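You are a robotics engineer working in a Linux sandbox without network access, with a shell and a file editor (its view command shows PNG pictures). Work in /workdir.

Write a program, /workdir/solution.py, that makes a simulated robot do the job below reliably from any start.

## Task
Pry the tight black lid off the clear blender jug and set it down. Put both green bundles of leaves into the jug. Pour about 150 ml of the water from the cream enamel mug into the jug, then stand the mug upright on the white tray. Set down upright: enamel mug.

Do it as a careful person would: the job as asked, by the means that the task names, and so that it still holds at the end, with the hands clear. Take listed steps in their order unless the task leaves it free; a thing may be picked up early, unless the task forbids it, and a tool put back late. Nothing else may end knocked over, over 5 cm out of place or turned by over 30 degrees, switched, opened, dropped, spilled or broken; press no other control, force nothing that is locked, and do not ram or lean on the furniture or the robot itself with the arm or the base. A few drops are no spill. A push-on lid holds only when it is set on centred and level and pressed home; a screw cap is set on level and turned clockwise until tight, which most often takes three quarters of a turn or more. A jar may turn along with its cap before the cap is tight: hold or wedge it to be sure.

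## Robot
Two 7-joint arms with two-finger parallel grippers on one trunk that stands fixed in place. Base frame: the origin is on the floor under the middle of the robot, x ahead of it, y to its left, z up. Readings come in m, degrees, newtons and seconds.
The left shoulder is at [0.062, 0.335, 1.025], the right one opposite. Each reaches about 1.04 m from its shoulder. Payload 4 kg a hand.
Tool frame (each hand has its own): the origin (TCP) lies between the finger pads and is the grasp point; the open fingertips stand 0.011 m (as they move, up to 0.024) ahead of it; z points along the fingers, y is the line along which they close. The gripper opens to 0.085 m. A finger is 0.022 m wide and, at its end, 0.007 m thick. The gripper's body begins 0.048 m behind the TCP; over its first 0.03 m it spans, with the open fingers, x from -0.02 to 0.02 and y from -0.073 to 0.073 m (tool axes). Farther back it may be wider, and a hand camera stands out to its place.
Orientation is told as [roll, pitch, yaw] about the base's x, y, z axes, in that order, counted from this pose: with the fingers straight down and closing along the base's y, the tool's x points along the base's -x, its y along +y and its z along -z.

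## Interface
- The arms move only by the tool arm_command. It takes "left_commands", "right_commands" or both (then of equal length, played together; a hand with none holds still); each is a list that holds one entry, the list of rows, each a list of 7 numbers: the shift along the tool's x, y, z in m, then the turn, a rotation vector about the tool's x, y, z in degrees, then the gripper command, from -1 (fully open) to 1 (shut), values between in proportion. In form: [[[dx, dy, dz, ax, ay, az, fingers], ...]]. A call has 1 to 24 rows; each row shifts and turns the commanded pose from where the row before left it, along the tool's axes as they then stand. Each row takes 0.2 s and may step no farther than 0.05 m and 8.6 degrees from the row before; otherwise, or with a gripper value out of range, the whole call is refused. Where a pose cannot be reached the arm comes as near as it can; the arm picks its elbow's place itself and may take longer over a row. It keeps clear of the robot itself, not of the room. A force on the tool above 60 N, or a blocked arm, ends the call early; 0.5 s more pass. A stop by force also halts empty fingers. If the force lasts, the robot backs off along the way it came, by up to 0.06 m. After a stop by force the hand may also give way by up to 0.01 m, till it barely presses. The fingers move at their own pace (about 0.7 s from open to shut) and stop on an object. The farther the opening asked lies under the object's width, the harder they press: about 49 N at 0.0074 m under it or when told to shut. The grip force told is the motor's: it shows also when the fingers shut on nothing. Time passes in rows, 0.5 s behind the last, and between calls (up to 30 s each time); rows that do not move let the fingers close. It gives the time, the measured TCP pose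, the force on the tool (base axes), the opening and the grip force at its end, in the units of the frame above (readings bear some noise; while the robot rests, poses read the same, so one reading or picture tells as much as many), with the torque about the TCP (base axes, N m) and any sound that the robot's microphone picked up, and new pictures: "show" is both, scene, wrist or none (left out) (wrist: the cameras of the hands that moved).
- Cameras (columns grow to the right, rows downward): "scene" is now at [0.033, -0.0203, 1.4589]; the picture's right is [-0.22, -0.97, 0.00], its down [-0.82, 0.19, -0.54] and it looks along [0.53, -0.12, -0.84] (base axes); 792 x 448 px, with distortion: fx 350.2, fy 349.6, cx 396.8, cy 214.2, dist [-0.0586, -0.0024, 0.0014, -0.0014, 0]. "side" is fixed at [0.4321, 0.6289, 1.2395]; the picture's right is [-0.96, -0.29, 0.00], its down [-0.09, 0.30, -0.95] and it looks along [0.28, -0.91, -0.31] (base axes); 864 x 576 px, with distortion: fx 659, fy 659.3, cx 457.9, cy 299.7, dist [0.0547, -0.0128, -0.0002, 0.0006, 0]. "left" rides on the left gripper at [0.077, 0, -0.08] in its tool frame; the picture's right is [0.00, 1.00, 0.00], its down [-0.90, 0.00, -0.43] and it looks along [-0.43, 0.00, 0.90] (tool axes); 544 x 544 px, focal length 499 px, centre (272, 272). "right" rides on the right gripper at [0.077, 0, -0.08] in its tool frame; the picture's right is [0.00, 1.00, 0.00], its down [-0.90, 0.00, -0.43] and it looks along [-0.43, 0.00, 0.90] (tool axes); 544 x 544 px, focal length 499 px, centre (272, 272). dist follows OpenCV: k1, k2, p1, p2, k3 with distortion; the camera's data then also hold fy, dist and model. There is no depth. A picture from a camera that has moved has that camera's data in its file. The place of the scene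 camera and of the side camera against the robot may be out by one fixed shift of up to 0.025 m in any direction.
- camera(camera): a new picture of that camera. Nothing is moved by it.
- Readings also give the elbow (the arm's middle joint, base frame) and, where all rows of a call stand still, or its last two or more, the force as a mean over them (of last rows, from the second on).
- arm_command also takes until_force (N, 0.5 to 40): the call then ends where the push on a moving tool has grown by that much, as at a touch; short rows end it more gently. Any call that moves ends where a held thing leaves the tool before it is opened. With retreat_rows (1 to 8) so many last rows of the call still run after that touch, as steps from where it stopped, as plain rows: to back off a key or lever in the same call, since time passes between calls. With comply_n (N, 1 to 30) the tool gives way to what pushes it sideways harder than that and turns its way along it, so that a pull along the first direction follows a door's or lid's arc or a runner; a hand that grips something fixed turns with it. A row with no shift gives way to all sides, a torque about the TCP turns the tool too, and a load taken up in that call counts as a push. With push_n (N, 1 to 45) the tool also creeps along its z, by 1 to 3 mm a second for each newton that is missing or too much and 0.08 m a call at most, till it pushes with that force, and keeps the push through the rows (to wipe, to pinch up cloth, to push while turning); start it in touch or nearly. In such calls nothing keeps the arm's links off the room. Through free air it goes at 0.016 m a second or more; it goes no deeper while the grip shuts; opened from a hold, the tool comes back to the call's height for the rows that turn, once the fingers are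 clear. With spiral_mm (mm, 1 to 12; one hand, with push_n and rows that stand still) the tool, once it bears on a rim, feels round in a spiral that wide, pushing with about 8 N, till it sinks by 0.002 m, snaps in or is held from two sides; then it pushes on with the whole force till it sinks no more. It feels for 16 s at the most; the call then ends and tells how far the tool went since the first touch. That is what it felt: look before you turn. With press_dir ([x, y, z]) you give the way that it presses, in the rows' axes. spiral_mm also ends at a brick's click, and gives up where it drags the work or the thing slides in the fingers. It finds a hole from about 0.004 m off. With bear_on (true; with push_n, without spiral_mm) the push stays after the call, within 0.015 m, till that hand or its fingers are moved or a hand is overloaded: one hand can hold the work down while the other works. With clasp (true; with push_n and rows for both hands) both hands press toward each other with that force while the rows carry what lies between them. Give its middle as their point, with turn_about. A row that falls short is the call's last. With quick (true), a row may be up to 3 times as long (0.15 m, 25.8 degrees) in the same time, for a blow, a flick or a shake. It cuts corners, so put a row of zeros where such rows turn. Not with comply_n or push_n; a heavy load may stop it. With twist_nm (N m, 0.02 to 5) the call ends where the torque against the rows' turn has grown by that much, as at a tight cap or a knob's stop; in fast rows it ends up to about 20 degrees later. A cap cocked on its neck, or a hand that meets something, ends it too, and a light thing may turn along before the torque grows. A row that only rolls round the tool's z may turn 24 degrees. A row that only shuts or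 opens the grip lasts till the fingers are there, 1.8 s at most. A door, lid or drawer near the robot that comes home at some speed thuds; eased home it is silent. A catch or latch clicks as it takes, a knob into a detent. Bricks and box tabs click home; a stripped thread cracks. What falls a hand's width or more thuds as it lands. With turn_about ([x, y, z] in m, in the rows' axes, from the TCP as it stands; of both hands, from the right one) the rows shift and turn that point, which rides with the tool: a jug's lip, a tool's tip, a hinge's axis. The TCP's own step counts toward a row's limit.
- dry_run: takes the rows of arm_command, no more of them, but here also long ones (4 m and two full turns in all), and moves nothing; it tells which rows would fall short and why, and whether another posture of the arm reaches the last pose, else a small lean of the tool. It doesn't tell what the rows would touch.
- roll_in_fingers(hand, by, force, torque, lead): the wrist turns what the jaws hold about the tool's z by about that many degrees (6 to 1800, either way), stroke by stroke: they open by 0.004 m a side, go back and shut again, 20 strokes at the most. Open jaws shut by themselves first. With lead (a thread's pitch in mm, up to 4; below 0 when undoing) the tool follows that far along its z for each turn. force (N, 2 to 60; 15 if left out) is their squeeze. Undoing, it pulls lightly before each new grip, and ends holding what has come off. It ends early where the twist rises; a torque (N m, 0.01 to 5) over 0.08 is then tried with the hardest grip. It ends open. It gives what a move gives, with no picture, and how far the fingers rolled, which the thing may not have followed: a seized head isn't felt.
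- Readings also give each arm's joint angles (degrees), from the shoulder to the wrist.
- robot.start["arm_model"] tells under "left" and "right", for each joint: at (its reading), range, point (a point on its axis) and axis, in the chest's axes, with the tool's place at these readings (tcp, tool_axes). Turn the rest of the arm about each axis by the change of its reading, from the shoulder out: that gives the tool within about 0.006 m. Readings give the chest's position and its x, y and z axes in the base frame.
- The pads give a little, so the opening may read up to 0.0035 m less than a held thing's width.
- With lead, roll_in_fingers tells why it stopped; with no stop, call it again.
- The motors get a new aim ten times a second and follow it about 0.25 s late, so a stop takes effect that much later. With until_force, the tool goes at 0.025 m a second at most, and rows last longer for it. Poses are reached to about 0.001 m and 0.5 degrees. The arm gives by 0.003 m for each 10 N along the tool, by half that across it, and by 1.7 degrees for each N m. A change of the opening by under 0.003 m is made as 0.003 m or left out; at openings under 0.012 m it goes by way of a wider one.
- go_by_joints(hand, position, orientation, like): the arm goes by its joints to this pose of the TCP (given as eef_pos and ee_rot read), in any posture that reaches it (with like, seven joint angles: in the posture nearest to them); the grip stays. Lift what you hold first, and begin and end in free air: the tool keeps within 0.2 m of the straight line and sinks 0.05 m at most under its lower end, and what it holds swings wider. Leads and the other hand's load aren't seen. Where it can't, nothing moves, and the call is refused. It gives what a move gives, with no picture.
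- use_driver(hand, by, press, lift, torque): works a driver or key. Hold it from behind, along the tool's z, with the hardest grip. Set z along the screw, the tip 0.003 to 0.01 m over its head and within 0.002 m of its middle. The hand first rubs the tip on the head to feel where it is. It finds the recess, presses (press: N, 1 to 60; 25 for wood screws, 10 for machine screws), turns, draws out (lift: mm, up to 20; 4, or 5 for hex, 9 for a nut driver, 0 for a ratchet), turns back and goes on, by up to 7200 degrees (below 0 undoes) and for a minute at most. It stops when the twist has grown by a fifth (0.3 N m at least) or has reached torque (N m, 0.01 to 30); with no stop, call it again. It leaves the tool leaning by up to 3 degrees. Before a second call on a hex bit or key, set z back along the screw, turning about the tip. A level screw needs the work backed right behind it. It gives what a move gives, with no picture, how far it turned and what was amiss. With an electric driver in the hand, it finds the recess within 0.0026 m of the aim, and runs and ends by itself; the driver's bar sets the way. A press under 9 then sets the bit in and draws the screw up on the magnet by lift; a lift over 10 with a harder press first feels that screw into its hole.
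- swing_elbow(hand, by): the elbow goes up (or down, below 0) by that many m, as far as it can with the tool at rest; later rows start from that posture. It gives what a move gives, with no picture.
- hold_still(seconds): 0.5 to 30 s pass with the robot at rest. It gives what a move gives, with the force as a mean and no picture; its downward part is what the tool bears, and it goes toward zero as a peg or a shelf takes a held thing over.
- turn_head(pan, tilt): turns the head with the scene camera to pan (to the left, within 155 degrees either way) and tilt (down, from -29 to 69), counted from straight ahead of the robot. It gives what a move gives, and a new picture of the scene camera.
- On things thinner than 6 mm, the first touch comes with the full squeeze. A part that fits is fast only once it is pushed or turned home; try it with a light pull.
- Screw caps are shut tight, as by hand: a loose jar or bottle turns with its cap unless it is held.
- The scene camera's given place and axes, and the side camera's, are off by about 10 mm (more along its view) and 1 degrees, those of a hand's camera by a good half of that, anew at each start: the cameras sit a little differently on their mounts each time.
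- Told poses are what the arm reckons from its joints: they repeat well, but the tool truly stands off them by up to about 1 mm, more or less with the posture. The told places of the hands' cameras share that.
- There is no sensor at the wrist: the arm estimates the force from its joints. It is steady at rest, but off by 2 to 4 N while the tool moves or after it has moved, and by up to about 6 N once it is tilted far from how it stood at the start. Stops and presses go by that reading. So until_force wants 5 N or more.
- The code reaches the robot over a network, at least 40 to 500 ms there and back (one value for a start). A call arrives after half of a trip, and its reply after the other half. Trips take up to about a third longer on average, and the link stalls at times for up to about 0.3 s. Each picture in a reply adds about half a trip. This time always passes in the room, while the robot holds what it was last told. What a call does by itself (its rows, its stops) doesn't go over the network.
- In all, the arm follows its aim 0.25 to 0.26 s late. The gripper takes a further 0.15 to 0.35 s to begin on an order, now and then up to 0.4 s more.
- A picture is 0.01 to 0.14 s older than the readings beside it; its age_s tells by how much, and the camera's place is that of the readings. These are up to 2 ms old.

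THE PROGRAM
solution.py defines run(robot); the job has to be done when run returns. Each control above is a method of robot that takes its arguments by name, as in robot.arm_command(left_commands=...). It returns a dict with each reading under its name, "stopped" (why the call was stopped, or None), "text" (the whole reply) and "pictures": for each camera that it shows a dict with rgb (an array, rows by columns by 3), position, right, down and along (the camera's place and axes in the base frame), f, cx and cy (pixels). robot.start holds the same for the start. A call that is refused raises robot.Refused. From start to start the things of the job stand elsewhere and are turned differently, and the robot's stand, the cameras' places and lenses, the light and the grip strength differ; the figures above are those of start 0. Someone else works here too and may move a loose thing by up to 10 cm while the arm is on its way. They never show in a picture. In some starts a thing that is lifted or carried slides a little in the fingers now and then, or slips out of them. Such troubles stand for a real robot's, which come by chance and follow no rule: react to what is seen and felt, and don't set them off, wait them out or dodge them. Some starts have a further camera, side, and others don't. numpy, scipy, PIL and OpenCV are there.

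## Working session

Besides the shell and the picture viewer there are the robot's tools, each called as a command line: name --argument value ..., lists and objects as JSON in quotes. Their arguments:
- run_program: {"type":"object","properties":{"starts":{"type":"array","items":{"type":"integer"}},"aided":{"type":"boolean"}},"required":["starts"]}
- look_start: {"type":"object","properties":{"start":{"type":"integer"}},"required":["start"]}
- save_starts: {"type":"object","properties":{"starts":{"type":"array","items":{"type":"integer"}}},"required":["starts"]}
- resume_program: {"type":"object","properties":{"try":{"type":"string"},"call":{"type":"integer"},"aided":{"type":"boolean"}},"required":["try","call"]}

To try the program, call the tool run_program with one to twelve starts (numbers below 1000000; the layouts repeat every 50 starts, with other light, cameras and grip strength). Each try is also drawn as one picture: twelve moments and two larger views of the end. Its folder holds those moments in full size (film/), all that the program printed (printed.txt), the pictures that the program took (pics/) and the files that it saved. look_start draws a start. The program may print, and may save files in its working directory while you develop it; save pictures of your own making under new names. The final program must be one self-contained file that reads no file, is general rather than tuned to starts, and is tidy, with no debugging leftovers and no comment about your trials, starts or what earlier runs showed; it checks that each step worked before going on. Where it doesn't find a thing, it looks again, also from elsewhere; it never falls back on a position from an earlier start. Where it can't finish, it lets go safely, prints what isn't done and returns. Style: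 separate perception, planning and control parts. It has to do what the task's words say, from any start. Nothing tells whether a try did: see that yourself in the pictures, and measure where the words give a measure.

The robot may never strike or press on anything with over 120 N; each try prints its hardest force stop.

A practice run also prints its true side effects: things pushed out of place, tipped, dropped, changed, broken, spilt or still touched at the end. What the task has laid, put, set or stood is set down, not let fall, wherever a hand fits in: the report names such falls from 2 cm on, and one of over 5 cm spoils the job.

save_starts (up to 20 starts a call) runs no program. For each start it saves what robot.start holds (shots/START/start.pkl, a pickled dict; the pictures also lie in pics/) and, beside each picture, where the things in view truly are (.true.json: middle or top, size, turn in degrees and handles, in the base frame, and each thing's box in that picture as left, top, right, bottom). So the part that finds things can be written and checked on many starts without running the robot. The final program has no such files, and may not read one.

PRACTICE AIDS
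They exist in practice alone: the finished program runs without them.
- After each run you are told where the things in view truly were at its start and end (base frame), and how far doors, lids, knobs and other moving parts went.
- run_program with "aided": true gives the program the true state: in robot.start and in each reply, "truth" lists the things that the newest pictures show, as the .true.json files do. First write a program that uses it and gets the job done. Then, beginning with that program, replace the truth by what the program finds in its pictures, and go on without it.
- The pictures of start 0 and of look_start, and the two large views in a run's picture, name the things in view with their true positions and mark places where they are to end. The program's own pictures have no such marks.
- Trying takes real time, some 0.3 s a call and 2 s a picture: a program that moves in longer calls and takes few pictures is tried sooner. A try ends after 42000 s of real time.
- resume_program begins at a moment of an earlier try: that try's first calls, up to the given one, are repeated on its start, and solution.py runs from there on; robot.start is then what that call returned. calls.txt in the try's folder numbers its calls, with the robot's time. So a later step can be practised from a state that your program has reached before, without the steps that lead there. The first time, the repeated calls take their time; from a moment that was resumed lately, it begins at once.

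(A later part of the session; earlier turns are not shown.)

```bash
cd /workdir; cat src/a_head.py src/e_task.py
```

```text
"""Pry the lid off a blender jug, put two bundles of leaves in, pour in 150 ml of water
and stand the mug on the tray.

Parts, in order: dimensions, geometry, perception, planning, control, the job.
Lengths are in metres and angles in degrees. A pose is a 4 x 4 matrix in the base frame.
"""
import itertools
from contextlib import suppress
from dataclasses import dataclass, field, replace
from functools import partial

import cv2
import numpy as np
from scipy import ndimage
from scipy.optimize import brentq, least_squares
from scipy.spatial import cKDTree
from scipy.spatial.transform import Rotation

# ======================================================================================
# Dimensions
# ======================================================================================


@dataclass(frozen=True)
class Vessel:
    """A round vessel. Its frame is at its foot, with x toward the handle."""
    foot_r: float
    rim_r: float
    height: float
    handle_r: float            # from the axis to the middle of the handle's upright bar
    handle_z: tuple            # heights of the handle's lower and upper bar
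    bar_r: float
    wall: float = 0.003

    @property
    def bars(self):
        low, high = self.handle_z
        corners = np.array([(self.foot_r, 0, low), (self.handle_r, 0, low),
                            (self.handle_r, 0, high), (self.rim_r + 0.008, 0, high)])
        return list(zip(corners, corners[1:]))


JUG = Vessel(0.043, 0.0585, 0.185, 0.093, (0.048, 0.162), 0.0075)
MUG = Vessel(0.038, 0.040, 0.090, 0.063, (0.022, 0.073), 0.005)
JUG_FLOOR = 0.022              # with the blades
MUG_FLOOR, MUG_BORE = 0.003, 0.0368
WATER_ML, WATER_TOLERANCE = 150.0, 10.0

LID_R, LID_PLATE, LID_HEIGHT = 0.061, 0.012, 0.036
KNOB_R, KNOB_TOP_R = 0.0195, 0.018
BUNDLE_LENGTH, BUNDLE_R = 0.15, 0.021
LONE_BUNDLE_TOP = JUG_FLOOR + BUNDLE_LENGTH    # as high as a single bundle can stand in the jug

COUNTER_Z, COUNTER_DEPTH = 0.76, 0.47
OVEN_FRONT, OVEN_BACK = 0.08, 0.44             # behind the counter's front edge
TRAY_HALF, TRAY_FLOOR_Z, TRAY_RIM_Z = np.array([0.19, 0.12]), 0.764, 0.776
BOX_HALF, BOX_TOP_Z = np.array([0.13, 0.09]), 0.83

FULL_OPENING = 0.085
PAD_CORNERS = ((-0.007, 0.0), (0.009, 0.0))    # (x, z from the tip) of its innermost and top points
PAD_EDGE_X = -0.011
CAMERA_PLACE, CAMERA_DIP = np.array([0.077, 0.0, -0.08]), 25.5
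UP = np.array([0.0, 0.0, 1.0])


class Failed(Exception):
    """A step could not be done."""


class Refused(Failed):
    """The robot did not take a call."""


class NoWay(Failed):
    """An arm has no free way to where it should go."""


class Missing(Failed):
    """A thing was not found."""


class Slipped(Failed):
    """A held thing left the fingers."""



# ======================================================================================
# Planning: the world's model, grips and paths
# ======================================================================================

BODY = [Box.between([-0.25, -0.5, 0], [0.25, 0.5, 0.77]),
        Rod(np.array([-0.03, 0, 0.7]), np.array([-0.03, 0, 1.5]), 0.09)]
KNOB_OPENING, HANDLE_OPENING, BUNDLE_OPENING, RIM_OPENING = 0.062, 0.042, 0.055, 0.02
BUNDLE_GRIP = 0.024            # from the bundle's middle to the grip
LIP_PAST_AXIS = 0.018          # so that what runs back along the mug's wall drips into the jug too
STEEPEST_POUR = 85.0
POUR_LAG = 2.0                 # water stands a little over the lip before it runs


def handle_solids(vessel, pose):
    return [Rod(*transform(pose, np.array(bar)), vessel.bar_r) for bar in vessel.bars]


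def wall_solid(vessel, pose):
    half = vessel.wall / 2
    profile = np.array([(vessel.foot_r, 0), (vessel.rim_r, vessel.height)]) + (-half, pose[2, 3] - half)
    return Lathe(pose[:2, 3], Rod(*profile, half))


def core_solid(vessel, pose):
    return Rod(*transform(pose, np.outer([0.04, vessel.height - 0.045], UP)), vessel.foot_r)


def lid_solids(pose):
    z = pose[2, 3]
    return [Lathe(pose[:2, 3], Rod(np.array([0, z + 0.005]), np.array([LID_R - 0.005, z + 0.003]), 0.005)),
            Rod(*transform(pose, np.outer([0.012, 0.022], UP)), KNOB_R)]


def bundle_solid(pose):
    ends = np.outer([-1, 1], [BUNDLE_LENGTH / 2 - 0.022, 0, 0])
    return Rod(*transform(pose, ends), BUNDLE_R - 0.003)


def ring_of_balls(radius, z, size, count):
    centres = circle(radius - size, z, np.arange(count) * 360 / count)
    return np.column_stack([centres, np.full(count, size)])


def vessel_balls(vessel):
    levels = np.linspace(0.008, vessel.height - 0.008, round(vessel.height / 0.035) + 1)
    radii = np.interp(levels, [0, vessel.height], [vessel.foot_r, vessel.rim_r]) + 0.001
    rings = [ring_of_balls(radius, z, min(z, vessel.height - z, 0.025), 14 if z in levels[[0, -1]] else 7)
             for radius, z in zip(radii, levels)]
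    handle = [(*point, vessel.bar_r + 0.001) for bar in vessel.bars for point in np.linspace(*bar, 4)[1:]]
    return np.vstack([*rings, handle])


JUG_BALLS, MUG_BALLS = vessel_balls(JUG), vessel_balls(MUG)
LID_BALLS = np.vstack([ring_of_balls(LID_R + 0.002, 0.008, 0.008, 20), ring_of_balls(0.035, 0.012, 0.012, 5)])
BUNDLE_BALLS = np.array([(x, 0, 0, BUNDLE_R) for x in np.linspace(-0.056, 0.056, 6)])


@dataclass
class World:
    """What is known of the room, and the poses of the things that no hand holds."""
    front: float = 0.5
    oven_side: float = -0.44
    surveyed: bool = False
    tray: np.ndarray = None
    box: np.ndarray = None
    jug: np.ndarray = None
    mug: np.ndarray = None
    lid: np.ndarray = None     # once it lies apart from the jug
    lid_on: bool = True
    bundles: list = field(default_factory=list)
    leaves: np.ndarray = field(default_factory=lambda: np.zeros((0, 3)))     # in the jug's frame

    @property
    def seated_lid(self):
        return shifted(self.jug, JUG.height * UP)

    @property
    def low_leaves(self):
        return self.leaves[self.leaves[:, 2] < LONE_BUNDLE_TOP]

    def solids(self, *without):
        return [solid for name, solids in self.parts().items() if not name.startswith(without)
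                for solid in solids]

    def parts(self):
        front, side, wall = self.front, self.oven_side, self.front + COUNTER_DEPTH
        parts = {
            "counter": [Box.between([front, -2, 0], [2, 2, COUNTER_Z]),
                        Box.between([front - 0.045, -2, 0], [2, 2, COUNTER_Z - 0.04])],
            "wall": [Box.between([wall - 0.022, -2, 0], [2, 2, 3]),
                     Box.between([wall - 0.06, side, 0], [2, side + 0.3, 0.95])],
            "oven": [Box.between([front + OVEN_FRONT, -2, 0], [2, side, 1.26]),
                     Box.between([front + 0.03, -2, 1.1], [2, side - 0.02, 1.17])]}
        if not self.surveyed:
            parts["unknown"] = [Box.between([front, -2, 0], [2, 2, 0.99])]
        if self.tray is not None:
            corners = transform(self.tray, np.array([(1, 1, 0), (1, -1, 0), (-1, -1, 0), (-1, 1, 0)])
                                * [*TRAY_HALF - 0.004, 0] + 0.008 * UP)
            parts["tray"] = [Box(self.tray, np.array([*TRAY_HALF, 0]))] + [
                Rod(corners[index - 1], corners[index], 0.004) for index in range(4)]
        if self.box is not None:
            parts["box"] = [Box(self.box, np.array([*BOX_HALF, BOX_TOP_Z - COUNTER_Z]))]
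        for name, vessel, pose in (("jug", JUG, self.jug), ("mug", MUG, self.mug)):
            if pose is not None:
                parts[f"{name} wall"] = [wall_solid(vessel, pose)]
                parts[f"{name} inside"] = [core_solid(vessel, pose)]
                parts[f"{name} handle"] = handle_solids(vessel, pose)
        if self.jug is not None and self.lid_on:
            parts["jug lid"] = lid_solids(self.seated_lid)
        if self.jug is not None and len(self.low_leaves):
            leaves = self.low_leaves if self.bundles else self.leaves
            parts["jug leaves"] = [Cloud(transform(self.jug, leaves), 0.003)]
        if self.lid is not None:
            parts["lid"] = lid_solids(self.lid)
        parts["bundles"] = [bundle_solid(pose) for pose in self.bundles]
        return parts

    def inside_tray(self, points):
        """How far points lie within the tray's outline; below zero outside it."""
        return -Box(self.tray, np.array([*TRAY_HALF, 1])).distance(np.atleast_2d(points))

    def on_surface(self, point):
        return at_height(point, TRAY_FLOOR_Z if self.inside_tray(at_height(point, 1)) > 0 else COUNTER_Z)

    def settled(self, pose):
        """A pose as it would be if the thing stood on the surface under it."""
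        return standing_pose(self.on_surface(pose[:3, 3]), azimuth_of(pose[:3, 0]))

    def level_spots(self, radius):
        """Points where a foot of this radius stands wholly on the counter or on the tray."""
        spots = grid(self.front + np.arange(radius + 0.02, COUNTER_DEPTH - radius - 0.04, 0.015),
                     np.arange(self.oven_side + radius + 0.02, 0.4, 0.015), [COUNTER_Z])
        inside = self.inside_tray(spots)
        spots[inside > 0, 2] = TRAY_FLOOR_Z
        cords = ((spots[:, 0] + radius > self.front + COUNTER_DEPTH - 0.11)
                 & (spots[:, 1] - radius < self.oven_side + 0.25))
        return spots[((inside > radius + 0.025) | (inside < -radius - 0.012)) & ~cords]

    def room_for(self, balls, poses, *without):
        """Clearance of a thing at each of the poses from all but what it stands on."""
        return clearance_along(poses[:, None], balls, self.solids("counter", "tray", *without))


def grip_at(point, axes, width, depth):
    """The tool's pose that has the point between its pads, depth behind the fingertips."""
    return make_pose(point - (fingertip_reach(width) - depth) * axes[:, 2], axes)


def approach(grips, distance):
    """Options that come along the fingers to each of the grips."""
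    return [replace(grip, keys=[backed_off(grip.keys[0], distance), *grip.keys]) for grip in grips]


def look_options(target, distances, dips, azimuth=None):
    """Poses that put the target in the middle of the hand's picture; the first values are best."""
    options = []
    for distance, dip, toward in itertools.product(distances, dips, range(-90, 91, 15)):
        axes = tool_axes(toward, dip - CAMERA_DIP + 4)
        eye = target - distance * heading(toward, dip)
        cost = abs(dip - dips[0]) / 30 + 5 * abs(distance - distances[0])
        options.append(Option([make_pose(eye - axes @ CAMERA_PLACE, axes)],
                              cost + (0 if azimuth is None else abs(toward - azimuth) / 60)))
    return options


def knob_grips(lid):
    grips = []
    for azimuth, dip in itertools.product(range(-120, 121, 15), (62, 75, 88, 50, 40)):
        depth = (0.015 - 0.011 * np.cos(np.radians(dip))) / np.sin(np.radians(dip))
        pose = grip_at(lid[:3, 3] + (LID_PLATE + 0.018) * UP, tool_axes(azimuth, dip), 2 * KNOB_R, depth)
        grips.append(Option([pose], max(62 - dip, 0) / 40))
    return grips


def lid_lifts(lid):
    """Take the lid by its knob and raise it."""
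    return [replace(grip, keys=[*grip.keys, shifted(grip.keys[1], 0.05 * UP)])
            for grip in approach(knob_grips(lid), 0.07)]


def lid_pries(lid):
    """Take the lid by its knob and lever it up about its edge on either side of the fingers."""
    options = []
    for option, side in itertools.product(approach(knob_grips(lid), 0.07), (1, -1)):
        hover, grip = option.keys
        across = side * grip[:3, 1]
        tipping, pivot = turn(np.cross(across, UP), 12), lid[:3, 3] - LID_R * across
        levered = make_pose(pivot + tipping @ (grip[:3, 3] - pivot) + 0.014 * UP, tipping @ grip[:3, :3])
        options.append(Option([hover, grip, levered, shifted(levered, 0.02 * UP)], option.cost))
    return options


def handle_grips(jug):
    grips, inward = [], azimuth_of(jug[:3, 0]) + 180
    for swing, dip, z in itertools.product(range(-90, 91, 15), (20, 35, 10), (0.09, 0.11)):
        bar = transform(jug, np.array([(JUG.handle_r, 0, z)]))[0]
        pose = grip_at(bar, tool_axes(inward + swing, dip), 2 * JUG.bar_r, 0.015)
        grips.append(Option([pose], (swing / 90) ** 2 + abs(dip - 20) / 50 + 5 * (z - 0.09)))
    return grips


def rim_grips(jug):
    """Pinches on the jug's wall from above, leaning as the wall does."""
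    grips, lean = [], np.degrees(np.arctan2(JUG.rim_r - JUG.foot_r, JUG.height))
    for azimuth, side, dip in itertools.product(range(-135, 136, 15), (-90, 90), (85, 70, 58, 46)):
        outward = heading(azimuth + side)
        axes = turn(np.cross(UP, outward), lean) @ tool_axes(azimuth, dip)
        point = jug[:3, 3] + (JUG.rim_r - 0.002) * outward + (JUG.height - 0.008) * UP
        grips.append(Option([grip_at(point, axes, JUG.wall, 0.012)], (85 - dip) / 80))
    return grips


def mug_grips(mug):
    """Grips across the mug's body, as deep as the palm allows, reached from the side."""
    grips = []
    for azimuth, dip in itertools.product(range(-120, 91, 8), (15, 30, 45, 60, 75)):
        under_rim = (0.0475 - MUG.rim_r * np.cos(np.radians(dip))) / np.sin(np.radians(dip))
        pose = grip_at(mug[:3, 3] + (MUG.height - under_rim) * UP, tool_axes(azimuth, dip), 0.079, 0.010)
        for slope in {dip, 15}:
            hover = shifted(pose, -0.085 * heading(azimuth, slope))
            grips.append(Option([hover, pose], ((dip - 15) / 35) ** 2 + (slope - 15) / 100))
    return grips


def bundle_grips(bundle):
    """Grips across a bundle, a little off its middle, with the camera on either side.

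    Each option's detail is the bundle's pose in the tool's frame, with x to its longer end."""
    grips, fingertips = [], hand_balls(2 * BUNDLE_R)
    fingertips = fingertips[fingertips[:, 2] > 0]
    for end, flip, roll, dip in itertools.product((0, 180), (0, 180), (0, -10, 10, -20, 20, -30, 30),
                                                  (60, 45, 75, 90, 33)):
        azimuth = azimuth_of(bundle[:3, 0]) + end
        rolled = turn(heading(azimuth), roll)
        pose = grip_at(bundle[:3, 3] - BUNDLE_GRIP * heading(azimuth),
                       rolled @ tool_axes(azimuth, dip) @ turn(UP, flip), 2 * BUNDLE_R, 0.017)
        lowest = (transform(pose, fingertips[:, :3])[:, 2] - fingertips[:, 3]).min()
        too_low = max(bundle[2, 3] - BUNDLE_R + 0.003 - lowest, 0)
        pose = shifted(pose, too_low / rolled[2, 2] * rolled[:, 2])
        held = np.linalg.inv(pose) @ make_pose(bundle[:3, 3], rolled @ turn(UP, azimuth))
        hover = shifted(backed_off(pose, 0.045), 0.05 * rolled[:, 2])
        grips.append(Option([hover, pose], (roll / 20) ** 2 + abs(dip - 52) / 60, held))
    return grips


def fitting_grips(world, bundle):
    """Those grips whose fingers miss the other bundle; the detail is (bundle, held pose)."""
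    grips = bundle_grips(bundle)
    room = clearance_along(densify(np.array([grip.keys for grip in grips]), 0.012, 8),
                           hand_balls(BUNDLE_OPENING),
                           [bundle_solid(pose) for pose in world.bundles if pose is not bundle])
    return [Option(grip.keys, grip.cost + 0.7 * shortfall(gap, 0.006), (bundle, grip.detail))
            for grip, gap in zip(grips, room) if gap > -0.006]


def free_side(world):
    """The direction from the jug's axis to where the leaves in it leave the most room."""
    azimuths, depths = np.arange(0, 360, 10), np.linspace(0, 0.06, 4)
    spots = circle(0.025, JUG.height - depths[:, None], azimuths)
    room = cKDTree(world.low_leaves).query(spots)[0].sum(axis=0)
    return world.jug[:3, :3] @ heading(azimuths[np.argmax(room)])


def insertion_options(world, held):
    """Ways to lower a held bundle into the jug, longer end first.

    It is leant on the wall: the first on the far one, the second across from the first."""
    options, side = [], free_side(world) if len(world.low_leaves) else None
    for azimuth, top_z in itertools.product(range(-120, 121, 15), np.arange(0.01, 0.11, 0.008)):
        outward, entry, lean = (heading(azimuth), 0.012, 7) if side is None else (side, 0.02, 3)
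        hanging = np.column_stack([-UP, heading(azimuth - 90), -heading(azimuth)])
        mouth = make_pose(world.jug[:3, 3] + JUG.height * UP, turn(np.cross(UP, outward), lean) @ hanging)
        above = shifted(mouth, entry * outward + (BUNDLE_LENGTH / 2 + 0.02) * UP)
        deep = shifted(mouth, 0.022 * outward + (top_z - BUNDLE_LENGTH / 2) * UP)
        options.append(Option([pose @ np.linalg.inv(held) for pose in (above, deep)], 25 * top_z))
    return options


def jug_paths(world, target):
    """Low ways for the jug to a target, as (cost, key poses), that keep clear of the rest.

    A thing that the jug all but touches at either end may be passed as closely as that."""
    source, solids = world.jug, world.solids("jug", "counter", "tray")
    change = wrap(azimuth_of(target[:3, 0]) - azimuth_of(source[:3, 0]))
    grace = [max(0.002 - clearance_along(np.array([source, target]), JUG_BALLS, [solid]), 0)
             for solid in solids]
    paths = []
    for lift, share, aside in itertools.product((0.008, 0.024, 0.06), (0.5, 0, 1), (0, 0.05)):
        z = max(source[2, 3], target[2, 3]) + lift
        middle = at_height(source[:3, 3] + target[:3, 3], 2 * z) / 2 + [0, aside, 0]
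        keys = [make_pose(at_height(source[:3, 3], z), source[:3, :3]),
                make_pose(middle, turn(UP, share * change) @ source[:3, :3]),
                make_pose(at_height(target[:3, 3], z), target[:3, :3])]
        way = densify(np.array(keys), 0.015, 8)
        room = min(clearance_along(way, JUG_BALLS, world.parts()["tray"]) - 0.003,
                   *(clearance_along(way, JUG_BALLS, [solid]) + extra for solid, extra in zip(solids, grace)))
        if room > 0:
            paths.append((10 * lift + 6 * aside + shortfall(room, 0.01) + 0.1 * (share != 0.5),
                          [source, *keys, target]))
    return sorted(paths, key=lambda path: path[0])[:2]


def carry_options(world, grips, opening, target):
    """Take the jug by one of the grips, carry it to the target, and draw back.

    If need be, the fingers may brush leaves that stand out of it."""
    grips = approach(grips, 0.07)
    ways, fingers = densify(np.array([grip.keys for grip in grips]), 0.008, 8), hand_balls(opening)
    room = clearance_along(ways, fingers, world.solids("jug wall", "jug inside", "jug lid", "jug leaves"))
    brushing = shortfall(clearance_along(ways, fingers, world.parts().get("jug leaves", [])), 0.008)
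    options = []
    for (cost, path), index in itertools.product(jug_paths(world, target),
                                                 np.flatnonzero((room > 0) & (brushing < 2.2))):
        hover, grip = grips[index].keys
        keys = [pose @ np.linalg.inv(world.jug) @ grip for pose in path]
        options.append(Option([hover, *keys, backed_off(keys[-1], 0.07)],
                              cost + grips[index].cost + 2 * (shortfall(room[index], 0.01) + brushing[index]),
                              target))
    return options


def near_home(home):
    """Poses that count as the jug's own place, the nearest first."""
    return [make_pose(home[:3, 3] + offset, turn(UP, change) @ home[:3, :3])
            for offset in ([0, 0.004, 0], [-0.008, 0.015, 0]) for change in (0, -15, 15)]


def work_places(world, shoulder):
    """Poses for the jug within easy reach of this shoulder, the likeliest first."""
    here, yaw = world.jug[:3, 3], azimuth_of(world.jug[:3, 0])
    places = []
    for spot, change in itertools.product([here, *world.level_spots(JUG.foot_r)[::2]], range(-120, 121, 20)):
        reach, travel = distance_2d(spot, shoulder), distance_2d(spot, here)
        facing = wrap(yaw + change - azimuth_of(shoulder - spot))
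        if reach < 0.9 and abs(facing) < 110 and travel < 0.45:
            places.append((8 * max(reach - 0.78, 0) + (facing / 75) ** 2 + (change / 110) ** 2 + 2 * travel
                           + 0.8 * (spot[2] > here[2]) + 0.7 * bool(travel or change),
                           standing_pose(spot, yaw + change)))
    poses = np.array([pose for _, pose in places]).reshape(-1, 4, 4)
    room = world.room_for(JUG_BALLS, poses, "jug")
    cost = np.array([cost for cost, _ in places]) + shortfall(room, 0.05)
    chosen = []
    for index in np.argsort(cost):
        apart = (distance + angle / 700 for distance, angle in (separation(poses[index], pose) for pose in chosen))
        if (room[index] > 0.01 or np.allclose(poses[index], world.jug)) and all(gap > 0.04 for gap in apart):
            chosen.append(poses[index])
            yield poses[index]


def placing_options(start, held, places, carry_z, turns):
    """Carry a thing upright to just over one of the places, given as (cost, point).

    The last key is where the hand draws back to."""
    thing, options = start @ held, []
    raised = make_pose(at_height(thing[:3, 3], max(thing[2, 3], carry_z)), thing[:3, :3])
    for (cost, point), change in itertools.product(places, turns):
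        over = standing_pose(at_height(point, raised[2, 3]), azimuth_of(thing[:3, 0]) + change)
        low = make_pose(point + 0.012 * UP, over[:3, :3])
        keys = [pose @ np.linalg.inv(held) for pose in (raised, over, low)]
        options.append(Option([start, *keys, backed_off(keys[-1], 0.07)], cost + abs(change) / 150, point))
    return options


def off_the_way(world, home, spots):
    """How far spots are from the ground that the jug covers, now and on its way home."""
    return Rod(world.jug[:3, 3], home[:3, 3] + 1e-6, JUG.rim_r).distance(spots)


def lid_places(world, home):
    """Free spots for the lid, out of the jug's way, and off the tray if possible."""
    spots = world.level_spots(LID_R - 0.01)
    room = world.room_for(LID_BALLS, np.array([make_pose(spot) for spot in spots]), "lid")
    way = off_the_way(world, home, spots) - LID_R
    cost = (shortfall(room, 0.04) + 2 * shortfall(way, 0.05) + 2 * (spots[:, 2] > COUNTER_Z)
            + 2 * np.linalg.norm(spots - world.jug[:3, 3], axis=1)
            + 3 * np.clip(spots[:, 1] - world.jug[1, 3], 0, 1))
    return [(cost[index], spots[index]) for index in np.argsort(cost) if min(room[index], way[index]) > 0.008]


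def lies_well(world, home):
    """Whether the lid lies on one of the free spots."""
    return any(np.linalg.norm(spot - world.lid[:3, 3]) < 0.012 for _, spot in lid_places(world, home))


def mug_places(world, home):
    """Spots on the tray: well inside it, well over the counter and out of the jug's way first."""
    spots = world.level_spots(MUG.rim_r)
    spots = spots[spots[:, 2] > COUNTER_Z]
    cost = (2 * shortfall(world.inside_tray(spots), 0.1) + 2 * shortfall(spots[:, 0] - world.front, 0.14)
            + 3 * shortfall(off_the_way(world, home, spots), 0.16) + 0.5 * np.abs(spots[:, 1] - 0.3))
    return list(zip(cost, spots))


def water_kept(tilt):
    """Millilitres that the mug can hold at this tilt."""
    from_lip = (np.arange(200) + 0.5) * MUG_BORE / 100
    depth = np.clip(MUG.height - MUG_FLOOR - from_lip * np.tan(np.radians(tilt)), 0, None)
    return 1e6 * np.sum(depth * 2 * np.sqrt(from_lip * (2 * MUG_BORE - from_lip))) * MUG_BORE / 100


def tilt_keeping(millilitres):
    millilitres = np.clip(millilitres, water_kept(STEEPEST_POUR), water_kept(0))
    return brentq(lambda tilt: water_kept(tilt) - millilitres, 0, STEEPEST_POUR)


@dataclass
class Pour:
    """Tipping the mug toward an azimuth, with its lip kept close over a point of the jug's mouth."""
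    point: np.ndarray
    azimuth: float
    mug_yaw: float
    held: np.ndarray

    def tool_pose(self, tilt):
        toward = heading(self.azimuth)
        tipping = turn(np.cross(UP, toward), tilt)
        drop = min(MUG.height * np.cos(np.radians(tilt)), 0.04 / np.tan(np.radians(max(tilt, 1))))
        foot = self.point + drop * UP - tipping @ (MUG.rim_r * toward + MUG.height * UP)
        return make_pose(foot, tipping @ turn(UP, self.mug_yaw)) @ np.linalg.inv(self.held)


def pour_options(world, start, held, tilt):
    """Carry the mug from the tool's pose start to over the jug, tip it by tilt and right it.

    Fingers, and leaves that stand out of the jug, lead water astray: it best runs clear of both."""
    jug, mug, options = world.jug, start @ held, []
    sticking_out = transform(jug, world.leaves[world.leaves[:, 2] > JUG.height + 0.004])
    pointing = azimuth_of(np.cross(UP, start[:3, 1]))
    handle = azimuth_of(mug[:3, 0]) - pointing
    for azimuth, lip, height in itertools.product(range(-105, 31, 15), (0, 25, -25, 45, -45, 65, -65, 90, -90),
                                                  (0.004, 0.012, 0.02, 0.03, 0.04, 0.052, 0.07)):
        aim = LIP_PAST_AXIS * heading(azimuth + lip) + 0.01 * (lip / 90) ** 2 * heading(azimuth)
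        pour = Pour(jug[:3, 3] + aim + (JUG.height + height) * UP, azimuth + lip, azimuth + handle, held)
        keys = [pour.tool_pose(angle) for angle in (0, 25, 50, max(tilt, 51))]
        raised = make_pose(at_height(start[:3, 3], max(start[2, 3], keys[0][2, 3])), start[:3, :3])
        stream = pour.point + 0.008 * heading(pour.azimuth)
        room = np.hypot(*(sticking_out - stream)[:, :2].T).min(initial=1)
        if abs(wrap(lip - handle)) > 50:
            options.append(Option([start, raised, *keys, keys[1], keys[0]],
                                  30 * height + (lip / 90) ** 2 + 1.5 * shortfall(room, 0.015), pour))
    return options
```

```bash
cd /workdir; cat dev/lg.sh; cat dev/overlay.py; cat dev/rec.py; cat dev/wt.py; cat dev/resume.py; cat dev/views.py; ls runs | tail -12; W=200 bash dev/lg.sh 044_start2 160 222
```

```text
#!/bin/bash
# usage: lg.sh rundir from to [v]
f=$(ls -d /workdir/runs/$1* | head -1)/log.txt
awk -v a=$2 -v b=$3 '{n=substr($1,2)+0; if(n>=a&&n<=b) print}' $f | { if [ -z "$4" ]; then grep -vE '\] +[lr] [0-9]+ p '; else cat; fi; } | sed -E 's/ +/ /g; s/0\.([0-9])/.\1/g' | cut -c1-${W:-230}


# ---------------- development overlay ----------------
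import pickle,time,warnings,sys,traceback
warnings.simplefilter('ignore')
np.set_printoptions(precision=4,suppress=True,linewidth=200)
LOG=open('log.txt','w');REC=[];TRUTH={};ST={'n':0,'job':None,'cpu':time.process_time()}
def log(*a):
    j=ST['job'];t=j.link.readings.get('time_s',0) if j else 0
    print(f"[{ST['n']} t={t:.0f}]",*a,file=LOG,flush=True)
def short(v):
    if isinstance(v,View): return f'view{v.n}'
    if isinstance(v,np.ndarray) and v.shape==(4,4):
        z=v[:3,2];return f'P({v[0,3]:.3f},{v[1,3]:.3f},{v[2,3]:.3f} x@{azimuth_of(v[:3,0]):.0f} z@{azimuth_of(z):.0f}/{-np.degrees(np.arcsin(z[2])):.0f})'
    if isinstance(v,np.ndarray): return str(v) if v.size<10 else f'arr{v.shape}'
    if isinstance(v,(list,tuple)): return '['+', '.join(short(x) for x in v[:6])+']'
    if isinstance(v,(float,np.floating)): return f'{v:.4g}'
    if isinstance(v,Vessel): return 'JUG' if v is JUG else 'MUG'
    if isinstance(v,Pour): return f'pour az{v.azimuth} pt{v.point}'
    if isinstance(v,Plan): return f'plan c={v.cost:.2f} {short(v.keys)} q={v.first.round()} {short(v.detail) if not isinstance(v.detail,list) else ""}'
    if isinstance(v,Hand): return v.side
    return str(v)[:60]
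def note(o):
    out=[];nb=0
    for t in o.get('truth') or []:
        k=t['name']
        if not any(w in k for w in('blender jug','blender lid','bundle','enamel','draining')): continue
        v=np.array([*t.get('centre',t.get('top')),t.get('yaw',0),t.get('tilt',0)],float)
        if 'draining' in k: v[2]=0
        if 'bundle' in k:
            seen=TRUTH.setdefault('bundles',[])
            if not any(np.abs(v[:3]-s[:3]).max()<0.004 for s in seen): out.append(f'bundle {v}');seen.append(v)
            continue
        if k not in TRUTH or np.abs((TRUTH[k]-v)*[1,1,1,.001,.001]).max()>0.0025: out.append(f'{k} {v}');TRUTH[k]=v
    if out: log('   TRUTH',*out)
_call=Link.call
def call(self,name,**a):
    try: r=_call(self,name,**a)
    except Refused as e:
        h=a.get('hand');log('    REFUSED',e,h and self.readings[h+'_joint angles'],h and np.round(a['like']),h and self.readings[h+'_eef_pos'],h and np.round(a['position'],3));raise
    ST['n']+=1;note(r)
    if name=='arm_command':
        s='left' if 'left_commands' in a else 'right';rows=a[s+'_commands'][0]
        if ST.get('verbose',1): log('    ',s[0],len(rows),'p',np.array(r[s+'_eef_pos']),'F',r[s+'_ft_force'],'open %.4f'%((1-rows[-1][6])/2*.085),'gap',r[s+'_finger_gap'],r[s+'_grip_force'],r['stopped'] or '',r.get('heard') or '')
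    elif r.get('stopped') or r.get('heard'): log('    ',name,r.get('stopped'),r.get('heard'))
    return r
Link.call=call
_vinit=View.__init__
def vinit(self,picture,mount_error=np.eye(4)):
    _vinit(self,picture,mount_error);self.n=ST['n']
    self.src=(dict(picture,rgb=cv2.imencode('.png',np.asarray(picture['rgb']))[1]),mount_error)
View.__init__=vinit
def pack(v):
    if isinstance(v,View): return ('VIEW',v.n,v.src)
    if isinstance(v,Vessel): return 'JUG' if v is JUG else 'MUG'
    if isinstance(v,(list,tuple)): return [pack(x) for x in v]
    return v
def spy(name):
    f=globals()[name]
    def g(*a,**k):
        r=f(*a,**k);log('  ',name,short(a[:3]),'->',short(r));REC.append((name,pack(a),pack(r),{k:np.copy(v) for k,v in TRUTH.items()}));return r
    globals()[name]=g
for _n in 'find_counter_front find_oven_side find_tray find_box spot_mug find_rim find_lid find_handle find_bundles find_leaves fit_held_mug find_water'.split(): spy(_n)
SNAP=[]
def snapshot(job,name):
    import copy
    hands={h.side:({k:v for k,v in h.__dict__.items() if k not in('link','arm')},h.arm.__dict__) for h in(job.left,job.right)}
    rest={k:v for k,v in job.__dict__.items() if k not in('link','left','right','world')}
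    if rest.get('watch'): rest['watch']=(rest['watch'][0].side,*rest['watch'][1:])
    SNAP.append((ST['n'],name,pickle.dumps((hands,job.world.__dict__,rest,TRUTH))))
def restore(robot,blob):
    hands,world,rest,truth=pickle.loads(blob);TRUTH.update(truth)
    job=Job.__new__(Job);job.link=Link(robot);job.__dict__.update(rest);job.world=World();job.world.__dict__.update(world)
    for side,(d,arm) in hands.items():
        h=Hand.__new__(Hand);h.__dict__.update(d);h.link=job.link;h.arm=Arm.__new__(Arm);h.arm.__dict__.update(arm);setattr(job,side,h)
    if job.watch: job.watch=(getattr(job,job.watch[0]),*job.watch[1:])
    ST['job']=job;return job
def spym(cls,name,enter=False):
    f=getattr(cls,name)
    def g(self,*a,**k):
        if enter: log('==',name);snapshot(self,name)
        c=time.process_time();r=f(self,*a,**k)
        if not enter: log(' ',name,short([x for x in a if isinstance(x,(str,Hand,np.ndarray))]),'->',short(r),'cpu %.1f'%(time.process_time()-c))
        return r
    g.__name__=name;setattr(cls,name,g)
for _n in 'survey pry_lid set_lid_down load_bundle pour_water stand_mug return_jug recover carry_jug take_bundle take_mug insert_bundle put_back tip_mug'.split(): spym(Job,_n,True)
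for _n in 'travel workable measure_water'.split(): spym(Job,_n)
_reach=Job.reach
def reach(self,hand,options,what,without=(),from_here=False):
    r=_reach(self,hand,options,what,without,from_here)
    if from_here: log('  reach',what,short(r))
    return r
Job.reach=reach
_jinit=Job.__init__
def jinit(self,robot):
    _jinit(self,robot);ST['job']=self;note(robot.start)
Job.__init__=jinit
_print=print
def print(*a,**k):
    e=sys.exc_info()[1]
    if e is not None and not isinstance(e,Failed) and 'file' not in k: log(traceback.format_exc())
    if 'file' not in k: log('PRINT',*a);_print(f"[{ST['n']}]",*a)
    else: _print(*a,**k)
_run=run
def run(robot):
    try:
        if 'RESUME' in globals():
            ST['n']=RESUME[0];experiment(restore(robot,RESUME[1]))
        else: _run(robot)
    except Exception: print('CRASH')
    pickle.dump(REC,open('rec.pkl','wb'));pickle.dump(SNAP,open('snap.pkl','wb'));log('cpu total',time.process_time()-ST['cpu'])
import pickle,glob,cv2,numpy as np,sys,importlib.util,warnings
warnings.simplefilter('ignore')
np.set_printoptions(precision=4,suppress=True,linewidth=200)
def load_sol():
    src=''.join(open(f).read() for f in sorted(glob.glob('/workdir/src/[a-z]_*.py')))
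    open('/tmp/sol_plain.py','w').write(src)
    sp=importlib.util.spec_from_file_location('sol_plain','/tmp/sol_plain.py');m=importlib.util.module_from_spec(sp);sys.modules['sol_plain']=m;sp.loader.exec_module(m);return m
S=load_sol()
def unpack(v):
    if isinstance(v,tuple) and len(v)==3 and isinstance(v[0],str) and v[0]=='VIEW':
        p,me=v[2];p=dict(p,rgb=cv2.imdecode(p['rgb'],1));w=S.View(p,me);w.n=v[1];w.raw=p['rgb'];return w
    if isinstance(v,str) and v in('JUG','MUG'): return getattr(S,v)
    if isinstance(v,list): return [unpack(x) for x in v]
    return v
def recs(pat,*names):
    for f in sorted(glob.glob(f'/workdir/runs/{pat}*/rec.pkl')):
        for name,a,r,t in pickle.load(open(f,'rb')):
            if not names or name in names: yield f.split('/')[-2],name,unpack(a),r,t
def crop(view,pts,size=260,margin=20,draw=(),gain=1):
    px=view.project(np.asarray(pts));lo,hi=px.min(0)-margin,px.max(0)+margin;c=(lo+hi)/2;s=size/(hi-lo).max()
    M=np.array([[s,0,size/2-s*c[0]],[0,s,size/2-s*c[1]]])
    im=cv2.warpAffine(np.clip(view.raw*float(gain),0,255).astype(np.uint8)[...,::-1].copy(),M,(size,size),flags=cv2.INTER_CUBIC)
    for P,col in draw:
        for p in view.project(np.asarray(P)): 
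            q=M@[*p,1];cv2.circle(im,(int(round(q[0])),int(round(q[1]))),1,col,-1)
    cv2.putText(im,str(view.n),(2,12),0,.45,(0,255,255),1);return im
def sheet(ims,cols,out='/workdir/dev/m1.jpg'):
    ims=list(ims)
    while len(ims)%cols: ims.append(np.zeros_like(ims[0]))
    cv2.imwrite(out,np.vstack([np.hstack(ims[i:i+cols]) for i in range(0,len(ims),cols)]),[1,90])
def axis(t,name='blender jug'):
    v=t[[k for k in t if name in k][0]];d=0.0235 if 'jug' in name else 0.014
    return v[:2]-d*S.heading(v[3])[:2],v[3]
import sys;sys.path.insert(0,'/workdir/dev')
from rec import *
import time
ims=[];last=None
for pat in sys.argv[1].split(','):
  for run,name,a,r,t in recs(pat,'fit_held_mug'):
    v=a[0];k=[k for k in t if 'enamel' in k];m=t[k[0]] if k else np.zeros(5)
    if run!=last or a[1][2,3]<0.8: H=np.linalg.inv(v.pose)@a[1]
    last=run;exp=v.pose@H
    mug,c=S.fit_held_mug(v,exp);ml,m2,cw=S.find_water(v,mug)
    H=np.linalg.inv(v.pose)@mug
    print(run,v.n,'lip %.2f'%c,'slide',(exp[:3,:3].T@(mug-exp)[:3,3]*1000).round(1),'ml %.0f c %.2f'%(ml,cw),'swing %.1f'%np.degrees(S.turn_between(mug,m2)@v.pose[:3,0]),'tilt rigid %.1f fit %.1f true %.0f'%(np.degrees(np.arccos(mug[2,2])),np.degrees(np.arccos(m2[2,2])),m[4]))
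    lev=S.transform(m2,np.array([[0,0,.003+ml/4254]]))+S.circle(.0368,0,np.arange(0,360,20));rim=S.transform(m2,S.circle(.04,.0885,np.arange(0,360,20)))
    im=crop(v,rim,250,12,[(rim,(0,0,255)),(lev,(0,255,0))],min(200/np.percentile(v.raw,95),2.5));cv2.putText(im,f'{run[9:]} {ml:.0f}',(40,12),0,.45,(0,255,255),1);ims.append(im)
sheet(ims,6)
# usage: resume.py RUN call expfile  -> builds solution.py
import sys,glob,pickle,subprocess
d=glob.glob(f'/workdir/runs/{sys.argv[1]}*')[0];S=pickle.load(open(d+'/snap.pkl','rb'))
if len(sys.argv)<3: print([(n,k) for n,k,_ in S]);sys.exit()
n=int(sys.argv[2]);blob=[b for m,k,b in S if m==n][0]
open('/tmp/res.py','w').write(f'\nRESUME=({n},{blob!r})\n'+open(sys.argv[3]).read())
subprocess.run(['/workdir/build.sh','dev/overlay.py','/tmp/res.py']);print(d.split('/')[-1],n)
# usage: views.py RUN n,n,.. cols size -> the views with my call numbers
import sys;sys.path.insert(0,'/workdir/dev')
from rec import *
want=[int(x) for x in sys.argv[2].split(',')];got={}
def walk(a):
    if isinstance(a,S.View): got.setdefault(a.n,a)
    elif isinstance(a,list): [walk(x) for x in a]
for run,name,a,r,t in recs(sys.argv[1]): walk(a)
ims=[];size=int(sys.argv[4])
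for n in want:
    if n not in got: print('no',n,sorted(got));continue
    im=cv2.resize(np.clip(got[n].raw*min(2,220/np.percentile(got[n].raw,97)),0,255).astype(np.uint8)[...,::-1].copy(),(size,size),interpolation=cv2.INTER_AREA);cv2.putText(im,str(n),(3,16),0,.6,(0,255,255),2);ims.append(im)
sheet(ims,int(sys.argv[3]))
040_start2
041_start15
042_start2
043_start18
044_start1
044_start15
044_start18
044_start2
044_start21
044_start3
044_start5
044_start6
[160 t=326] find_rim [view160, JUG, [ .647 -.3363 .76 ]] -> [[ .6482 -.3353 .76 ], .4224]
[160 t=326] find_leaves [[view150, view155, view160], P(.647,-.336,.760 x@113 z@0/-90)] -> arr(5582, 3)
[160 t=326] == pour_water
[162 t=330] travel [left, a place to look from] -> plan c=.51 [P(.655,.204,1.003 x@-75 z@-75/64)] q=[ -1. 37. 0. 67. -27. 71. 84.] None cpu .0
[163 t=330] find_rim [view163, MUG, [.6696 .1503 .76 ]] -> [[.6684 .1496 .76 ], .8497]
[163 t=330] find_handle [MUG, [[view163, [.6684 .1496 .76 ]]]] -> [0, .5681]
[163 t=330] workable [P(.647,-.336,.760 x@113 z@0/-90)] -> True cpu 1.6
[163 t=330] == take_mug
[167 t=353] travel [left, the mug] -> plan c=4.12 [P(.590,.115,.839 x@24 z@24/15), P(.665,.148,.817 x@24 z@24/15)] q=[ 53. 61. 0. 109. -79. -73. 10.] None cpu .8
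[168 t=353] find_rim [view168, MUG, [.6684 .1496 .76 ]] -> [[.6706 .1509 .76 ], .7913]
[171 t=359] PRINT pour_water: the fingers did not close on the mug
[171 t=359] == recover
[174 t=364] == pour_water
[175 t=368] travel [right, a place to look from] -> plan c=.56 [P(.598,-.365,1.123 x@30 z@30/64)] q=[-14. 16. 0. 79. -20. 66. 49.] None cpu .0
[176 t=368] find_rim [view176, JUG, [ .647 -.3363 .76 ]] -> [[ .6472 -.3368 .76 ], .7095]
[176 t=368] find_handle [JUG, [[view176, [ .6472 -.3368 .76 ]]]] -> [113, .4765]
[178 t=378] travel [right, a place to look from] -> plan c=1.62 [P(.525,-.215,1.215 x@-45 z@-45/44)] q=[ 42. 13. 0. 78. 46. 87. -88.] None cpu .0
[179 t=378] find_rim [view179, JUG, [ .6472 -.3368 .76 ]] -> [[ .6484 -.3393 .76 ], .648]
[183 t=391] travel [right, a place to look from] -> plan c=1.14 [P(.518,-.466,1.132 x@45 z@45/33)] q=[-49. 18. 0. 95. -57. 81. 112.] None cpu .1
[184 t=391] find_rim [view184, JUG, [ .6472 -.3368 .76 ]] -> [[ .6492 -.3361 .76 ], .548]
[184 t=391] find_leaves [[view176, view179, view184], P(.647,-.337,.760 x@113 z@0/-90)] -> arr(5512, 3)
[187 t=400] travel [left, a place to look from] -> plan c=.67 [P(.629,.189,1.003 x@-45 z@-45/64)] q=[ 5. 26. -0. 87. -23. 48. 52.] None cpu .7
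[188 t=400] find_rim [view188, MUG, [.6684 .1496 .76 ]] -> [[.6698 .1492 .76 ], .8517]
[188 t=400] find_handle [MUG, [[view188, [.6698 .1492 .76 ]]]] -> [1, .5735]
[188 t=400] workable [P(.647,-.337,.760 x@113 z@0/-90)] -> True cpu 1.7
[188 t=400] == take_mug
[192 t=424] travel [left, the mug] -> plan c=4.34 [P(.597,.104,.839 x@32 z@32/15), P(.667,.147,.817 x@32 z@32/15)] q=[ 54. 63. 0. 98. -91. -74. 20.] None cpu .8
[193 t=424] find_rim [view193, MUG, [.6698 .1492 .76 ]] -> [[.6718 .1509 .76 ], .7833]
[197 t=431] TRUTH enamel cup [.686 .151 .825 0. 0. ]
[199 t=434] fit_held_mug [view199, P(.672,.151,.780 x@1 z@-58/-90)] -> [P(.673,.151,.781 x@1 z@-58/-90), .7233]
[199 t=434] find_water [view199, P(.673,.151,.781 x@1 z@-58/-90)] -> [19.6, P(.674,.152,.781 x@1 z@-133/-90), .5962]
[199 t=434] measure_water [] -> 19.6 cpu .1
[199 t=434] reach pour plan c=3.16 [P(.669,.149,.837 x@32 z@32/15), P(.669,.149,1.071 x@32 z@32/15), P(.630,-.349,1.071 x@-31 z@-30/15), P(.621,-.355,1.083 x@10 z@-38/24), P(.621,-.355,1.058 x@19 z@-5
[200 t=441] TRUTH enamel cup [ .677 .029 1.058 -15. 0. ]
[201 t=446] TRUTH enamel cup [ .642 -.333 1.058 -59. 0. ]
[202 t=448] TRUTH enamel cup [ .64 -.363 1.059 -62. 0. ]
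[204 t=451] fit_held_mug [view204, P(.634,-.352,1.015 x@-61 z@-69/-90)] -> [P(.634,-.353,1.015 x@-61 z@-69/-90), .7759]
[204 t=451] find_water [view204, P(.634,-.353,1.015 x@-61 z@-69/-90)] -> [188.9, P(.635,-.353,1.015 x@-61 z@172/-90), .5563]
[204 t=451] measure_water [] -> 188.9 cpu .1
[204 t=451] == tip_mug
[205 t=451] find_rim [view205, JUG, [ .6492 -.3361 .76 ]] -> [[ .6501 -.3363 .76 ], .3293]
[206 t=457] TRUTH enamel cup [ .622 -.373 1.051 -60. 49. ]
[207 t=462] TRUTH enamel cup [ .624 -.372 1.052 -59. 63. ]
[208 t=467] TRUTH enamel cup [ .629 -.37 1.052 -56. 76. ]
[210 t=476] TRUTH enamel cup [ .643 -.362 1.056 -57. 1. ]
[212 t=478] fit_held_mug [view212, P(.634,-.352,1.014 x@-61 z@165/-89)] -> [P(.637,-.354,1.013 x@-61 z@165/-89), .7579]
[212 t=478] find_water [view212, P(.637,-.354,1.013 x@-61 z@165/-89)] -> [33.18, P(.639,-.355,1.013 x@-61 z@155/-88), .42]
[212 t=478] measure_water [] -> 33.18 cpu .2
[212 t=478] PRINT Poured about 157 ml.
[212 t=478] == stand_mug
[212 t=478] reach the tray plan c=.81 [P(.629,-.347,1.071 x@-31 z@-30/16), P(.629,-.347,1.071 x@-31 z@-30/16), P(.739,-.033,1.071 x@-31 z@-30/17), P(.739,-.033,.833 x@-31 z@-30/17), P(.681,.000,.854 x
[213 t=484] TRUTH enamel cup [ .751 -.048 1.057 -57. 2. ]
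[214 t=486] travel [right, a place to look from] -> plan c=.55 [P(.526,-.369,1.050 x@45 z@45/24)] q=[-42. 22. 0. 118. -76. 71. 137.] None cpu .0
[215 t=486] find_tray [view215, [ .771 -.1245 .764 ], [.12, .12]] -> [[ .7725 -.1185 -73.3 ], .6018]
[216 t=491] TRUTH enamel cup [ .744 -.043 .81 -61. 1. ]
[216 t=491] PRINT stand_mug: it slipped out of the fingers
[216 t=491] == recover
[217 t=492] == put_back
[218 t=497] TRUTH enamel cup [.68 .148 .815 2. 1. ] draining tray [ .695 .003 0. -164. 0. ]
[219 t=499] TRUTH enamel cup [.68 .147 .809 2. 1. ]
[222 t=503] == stand_mug
```

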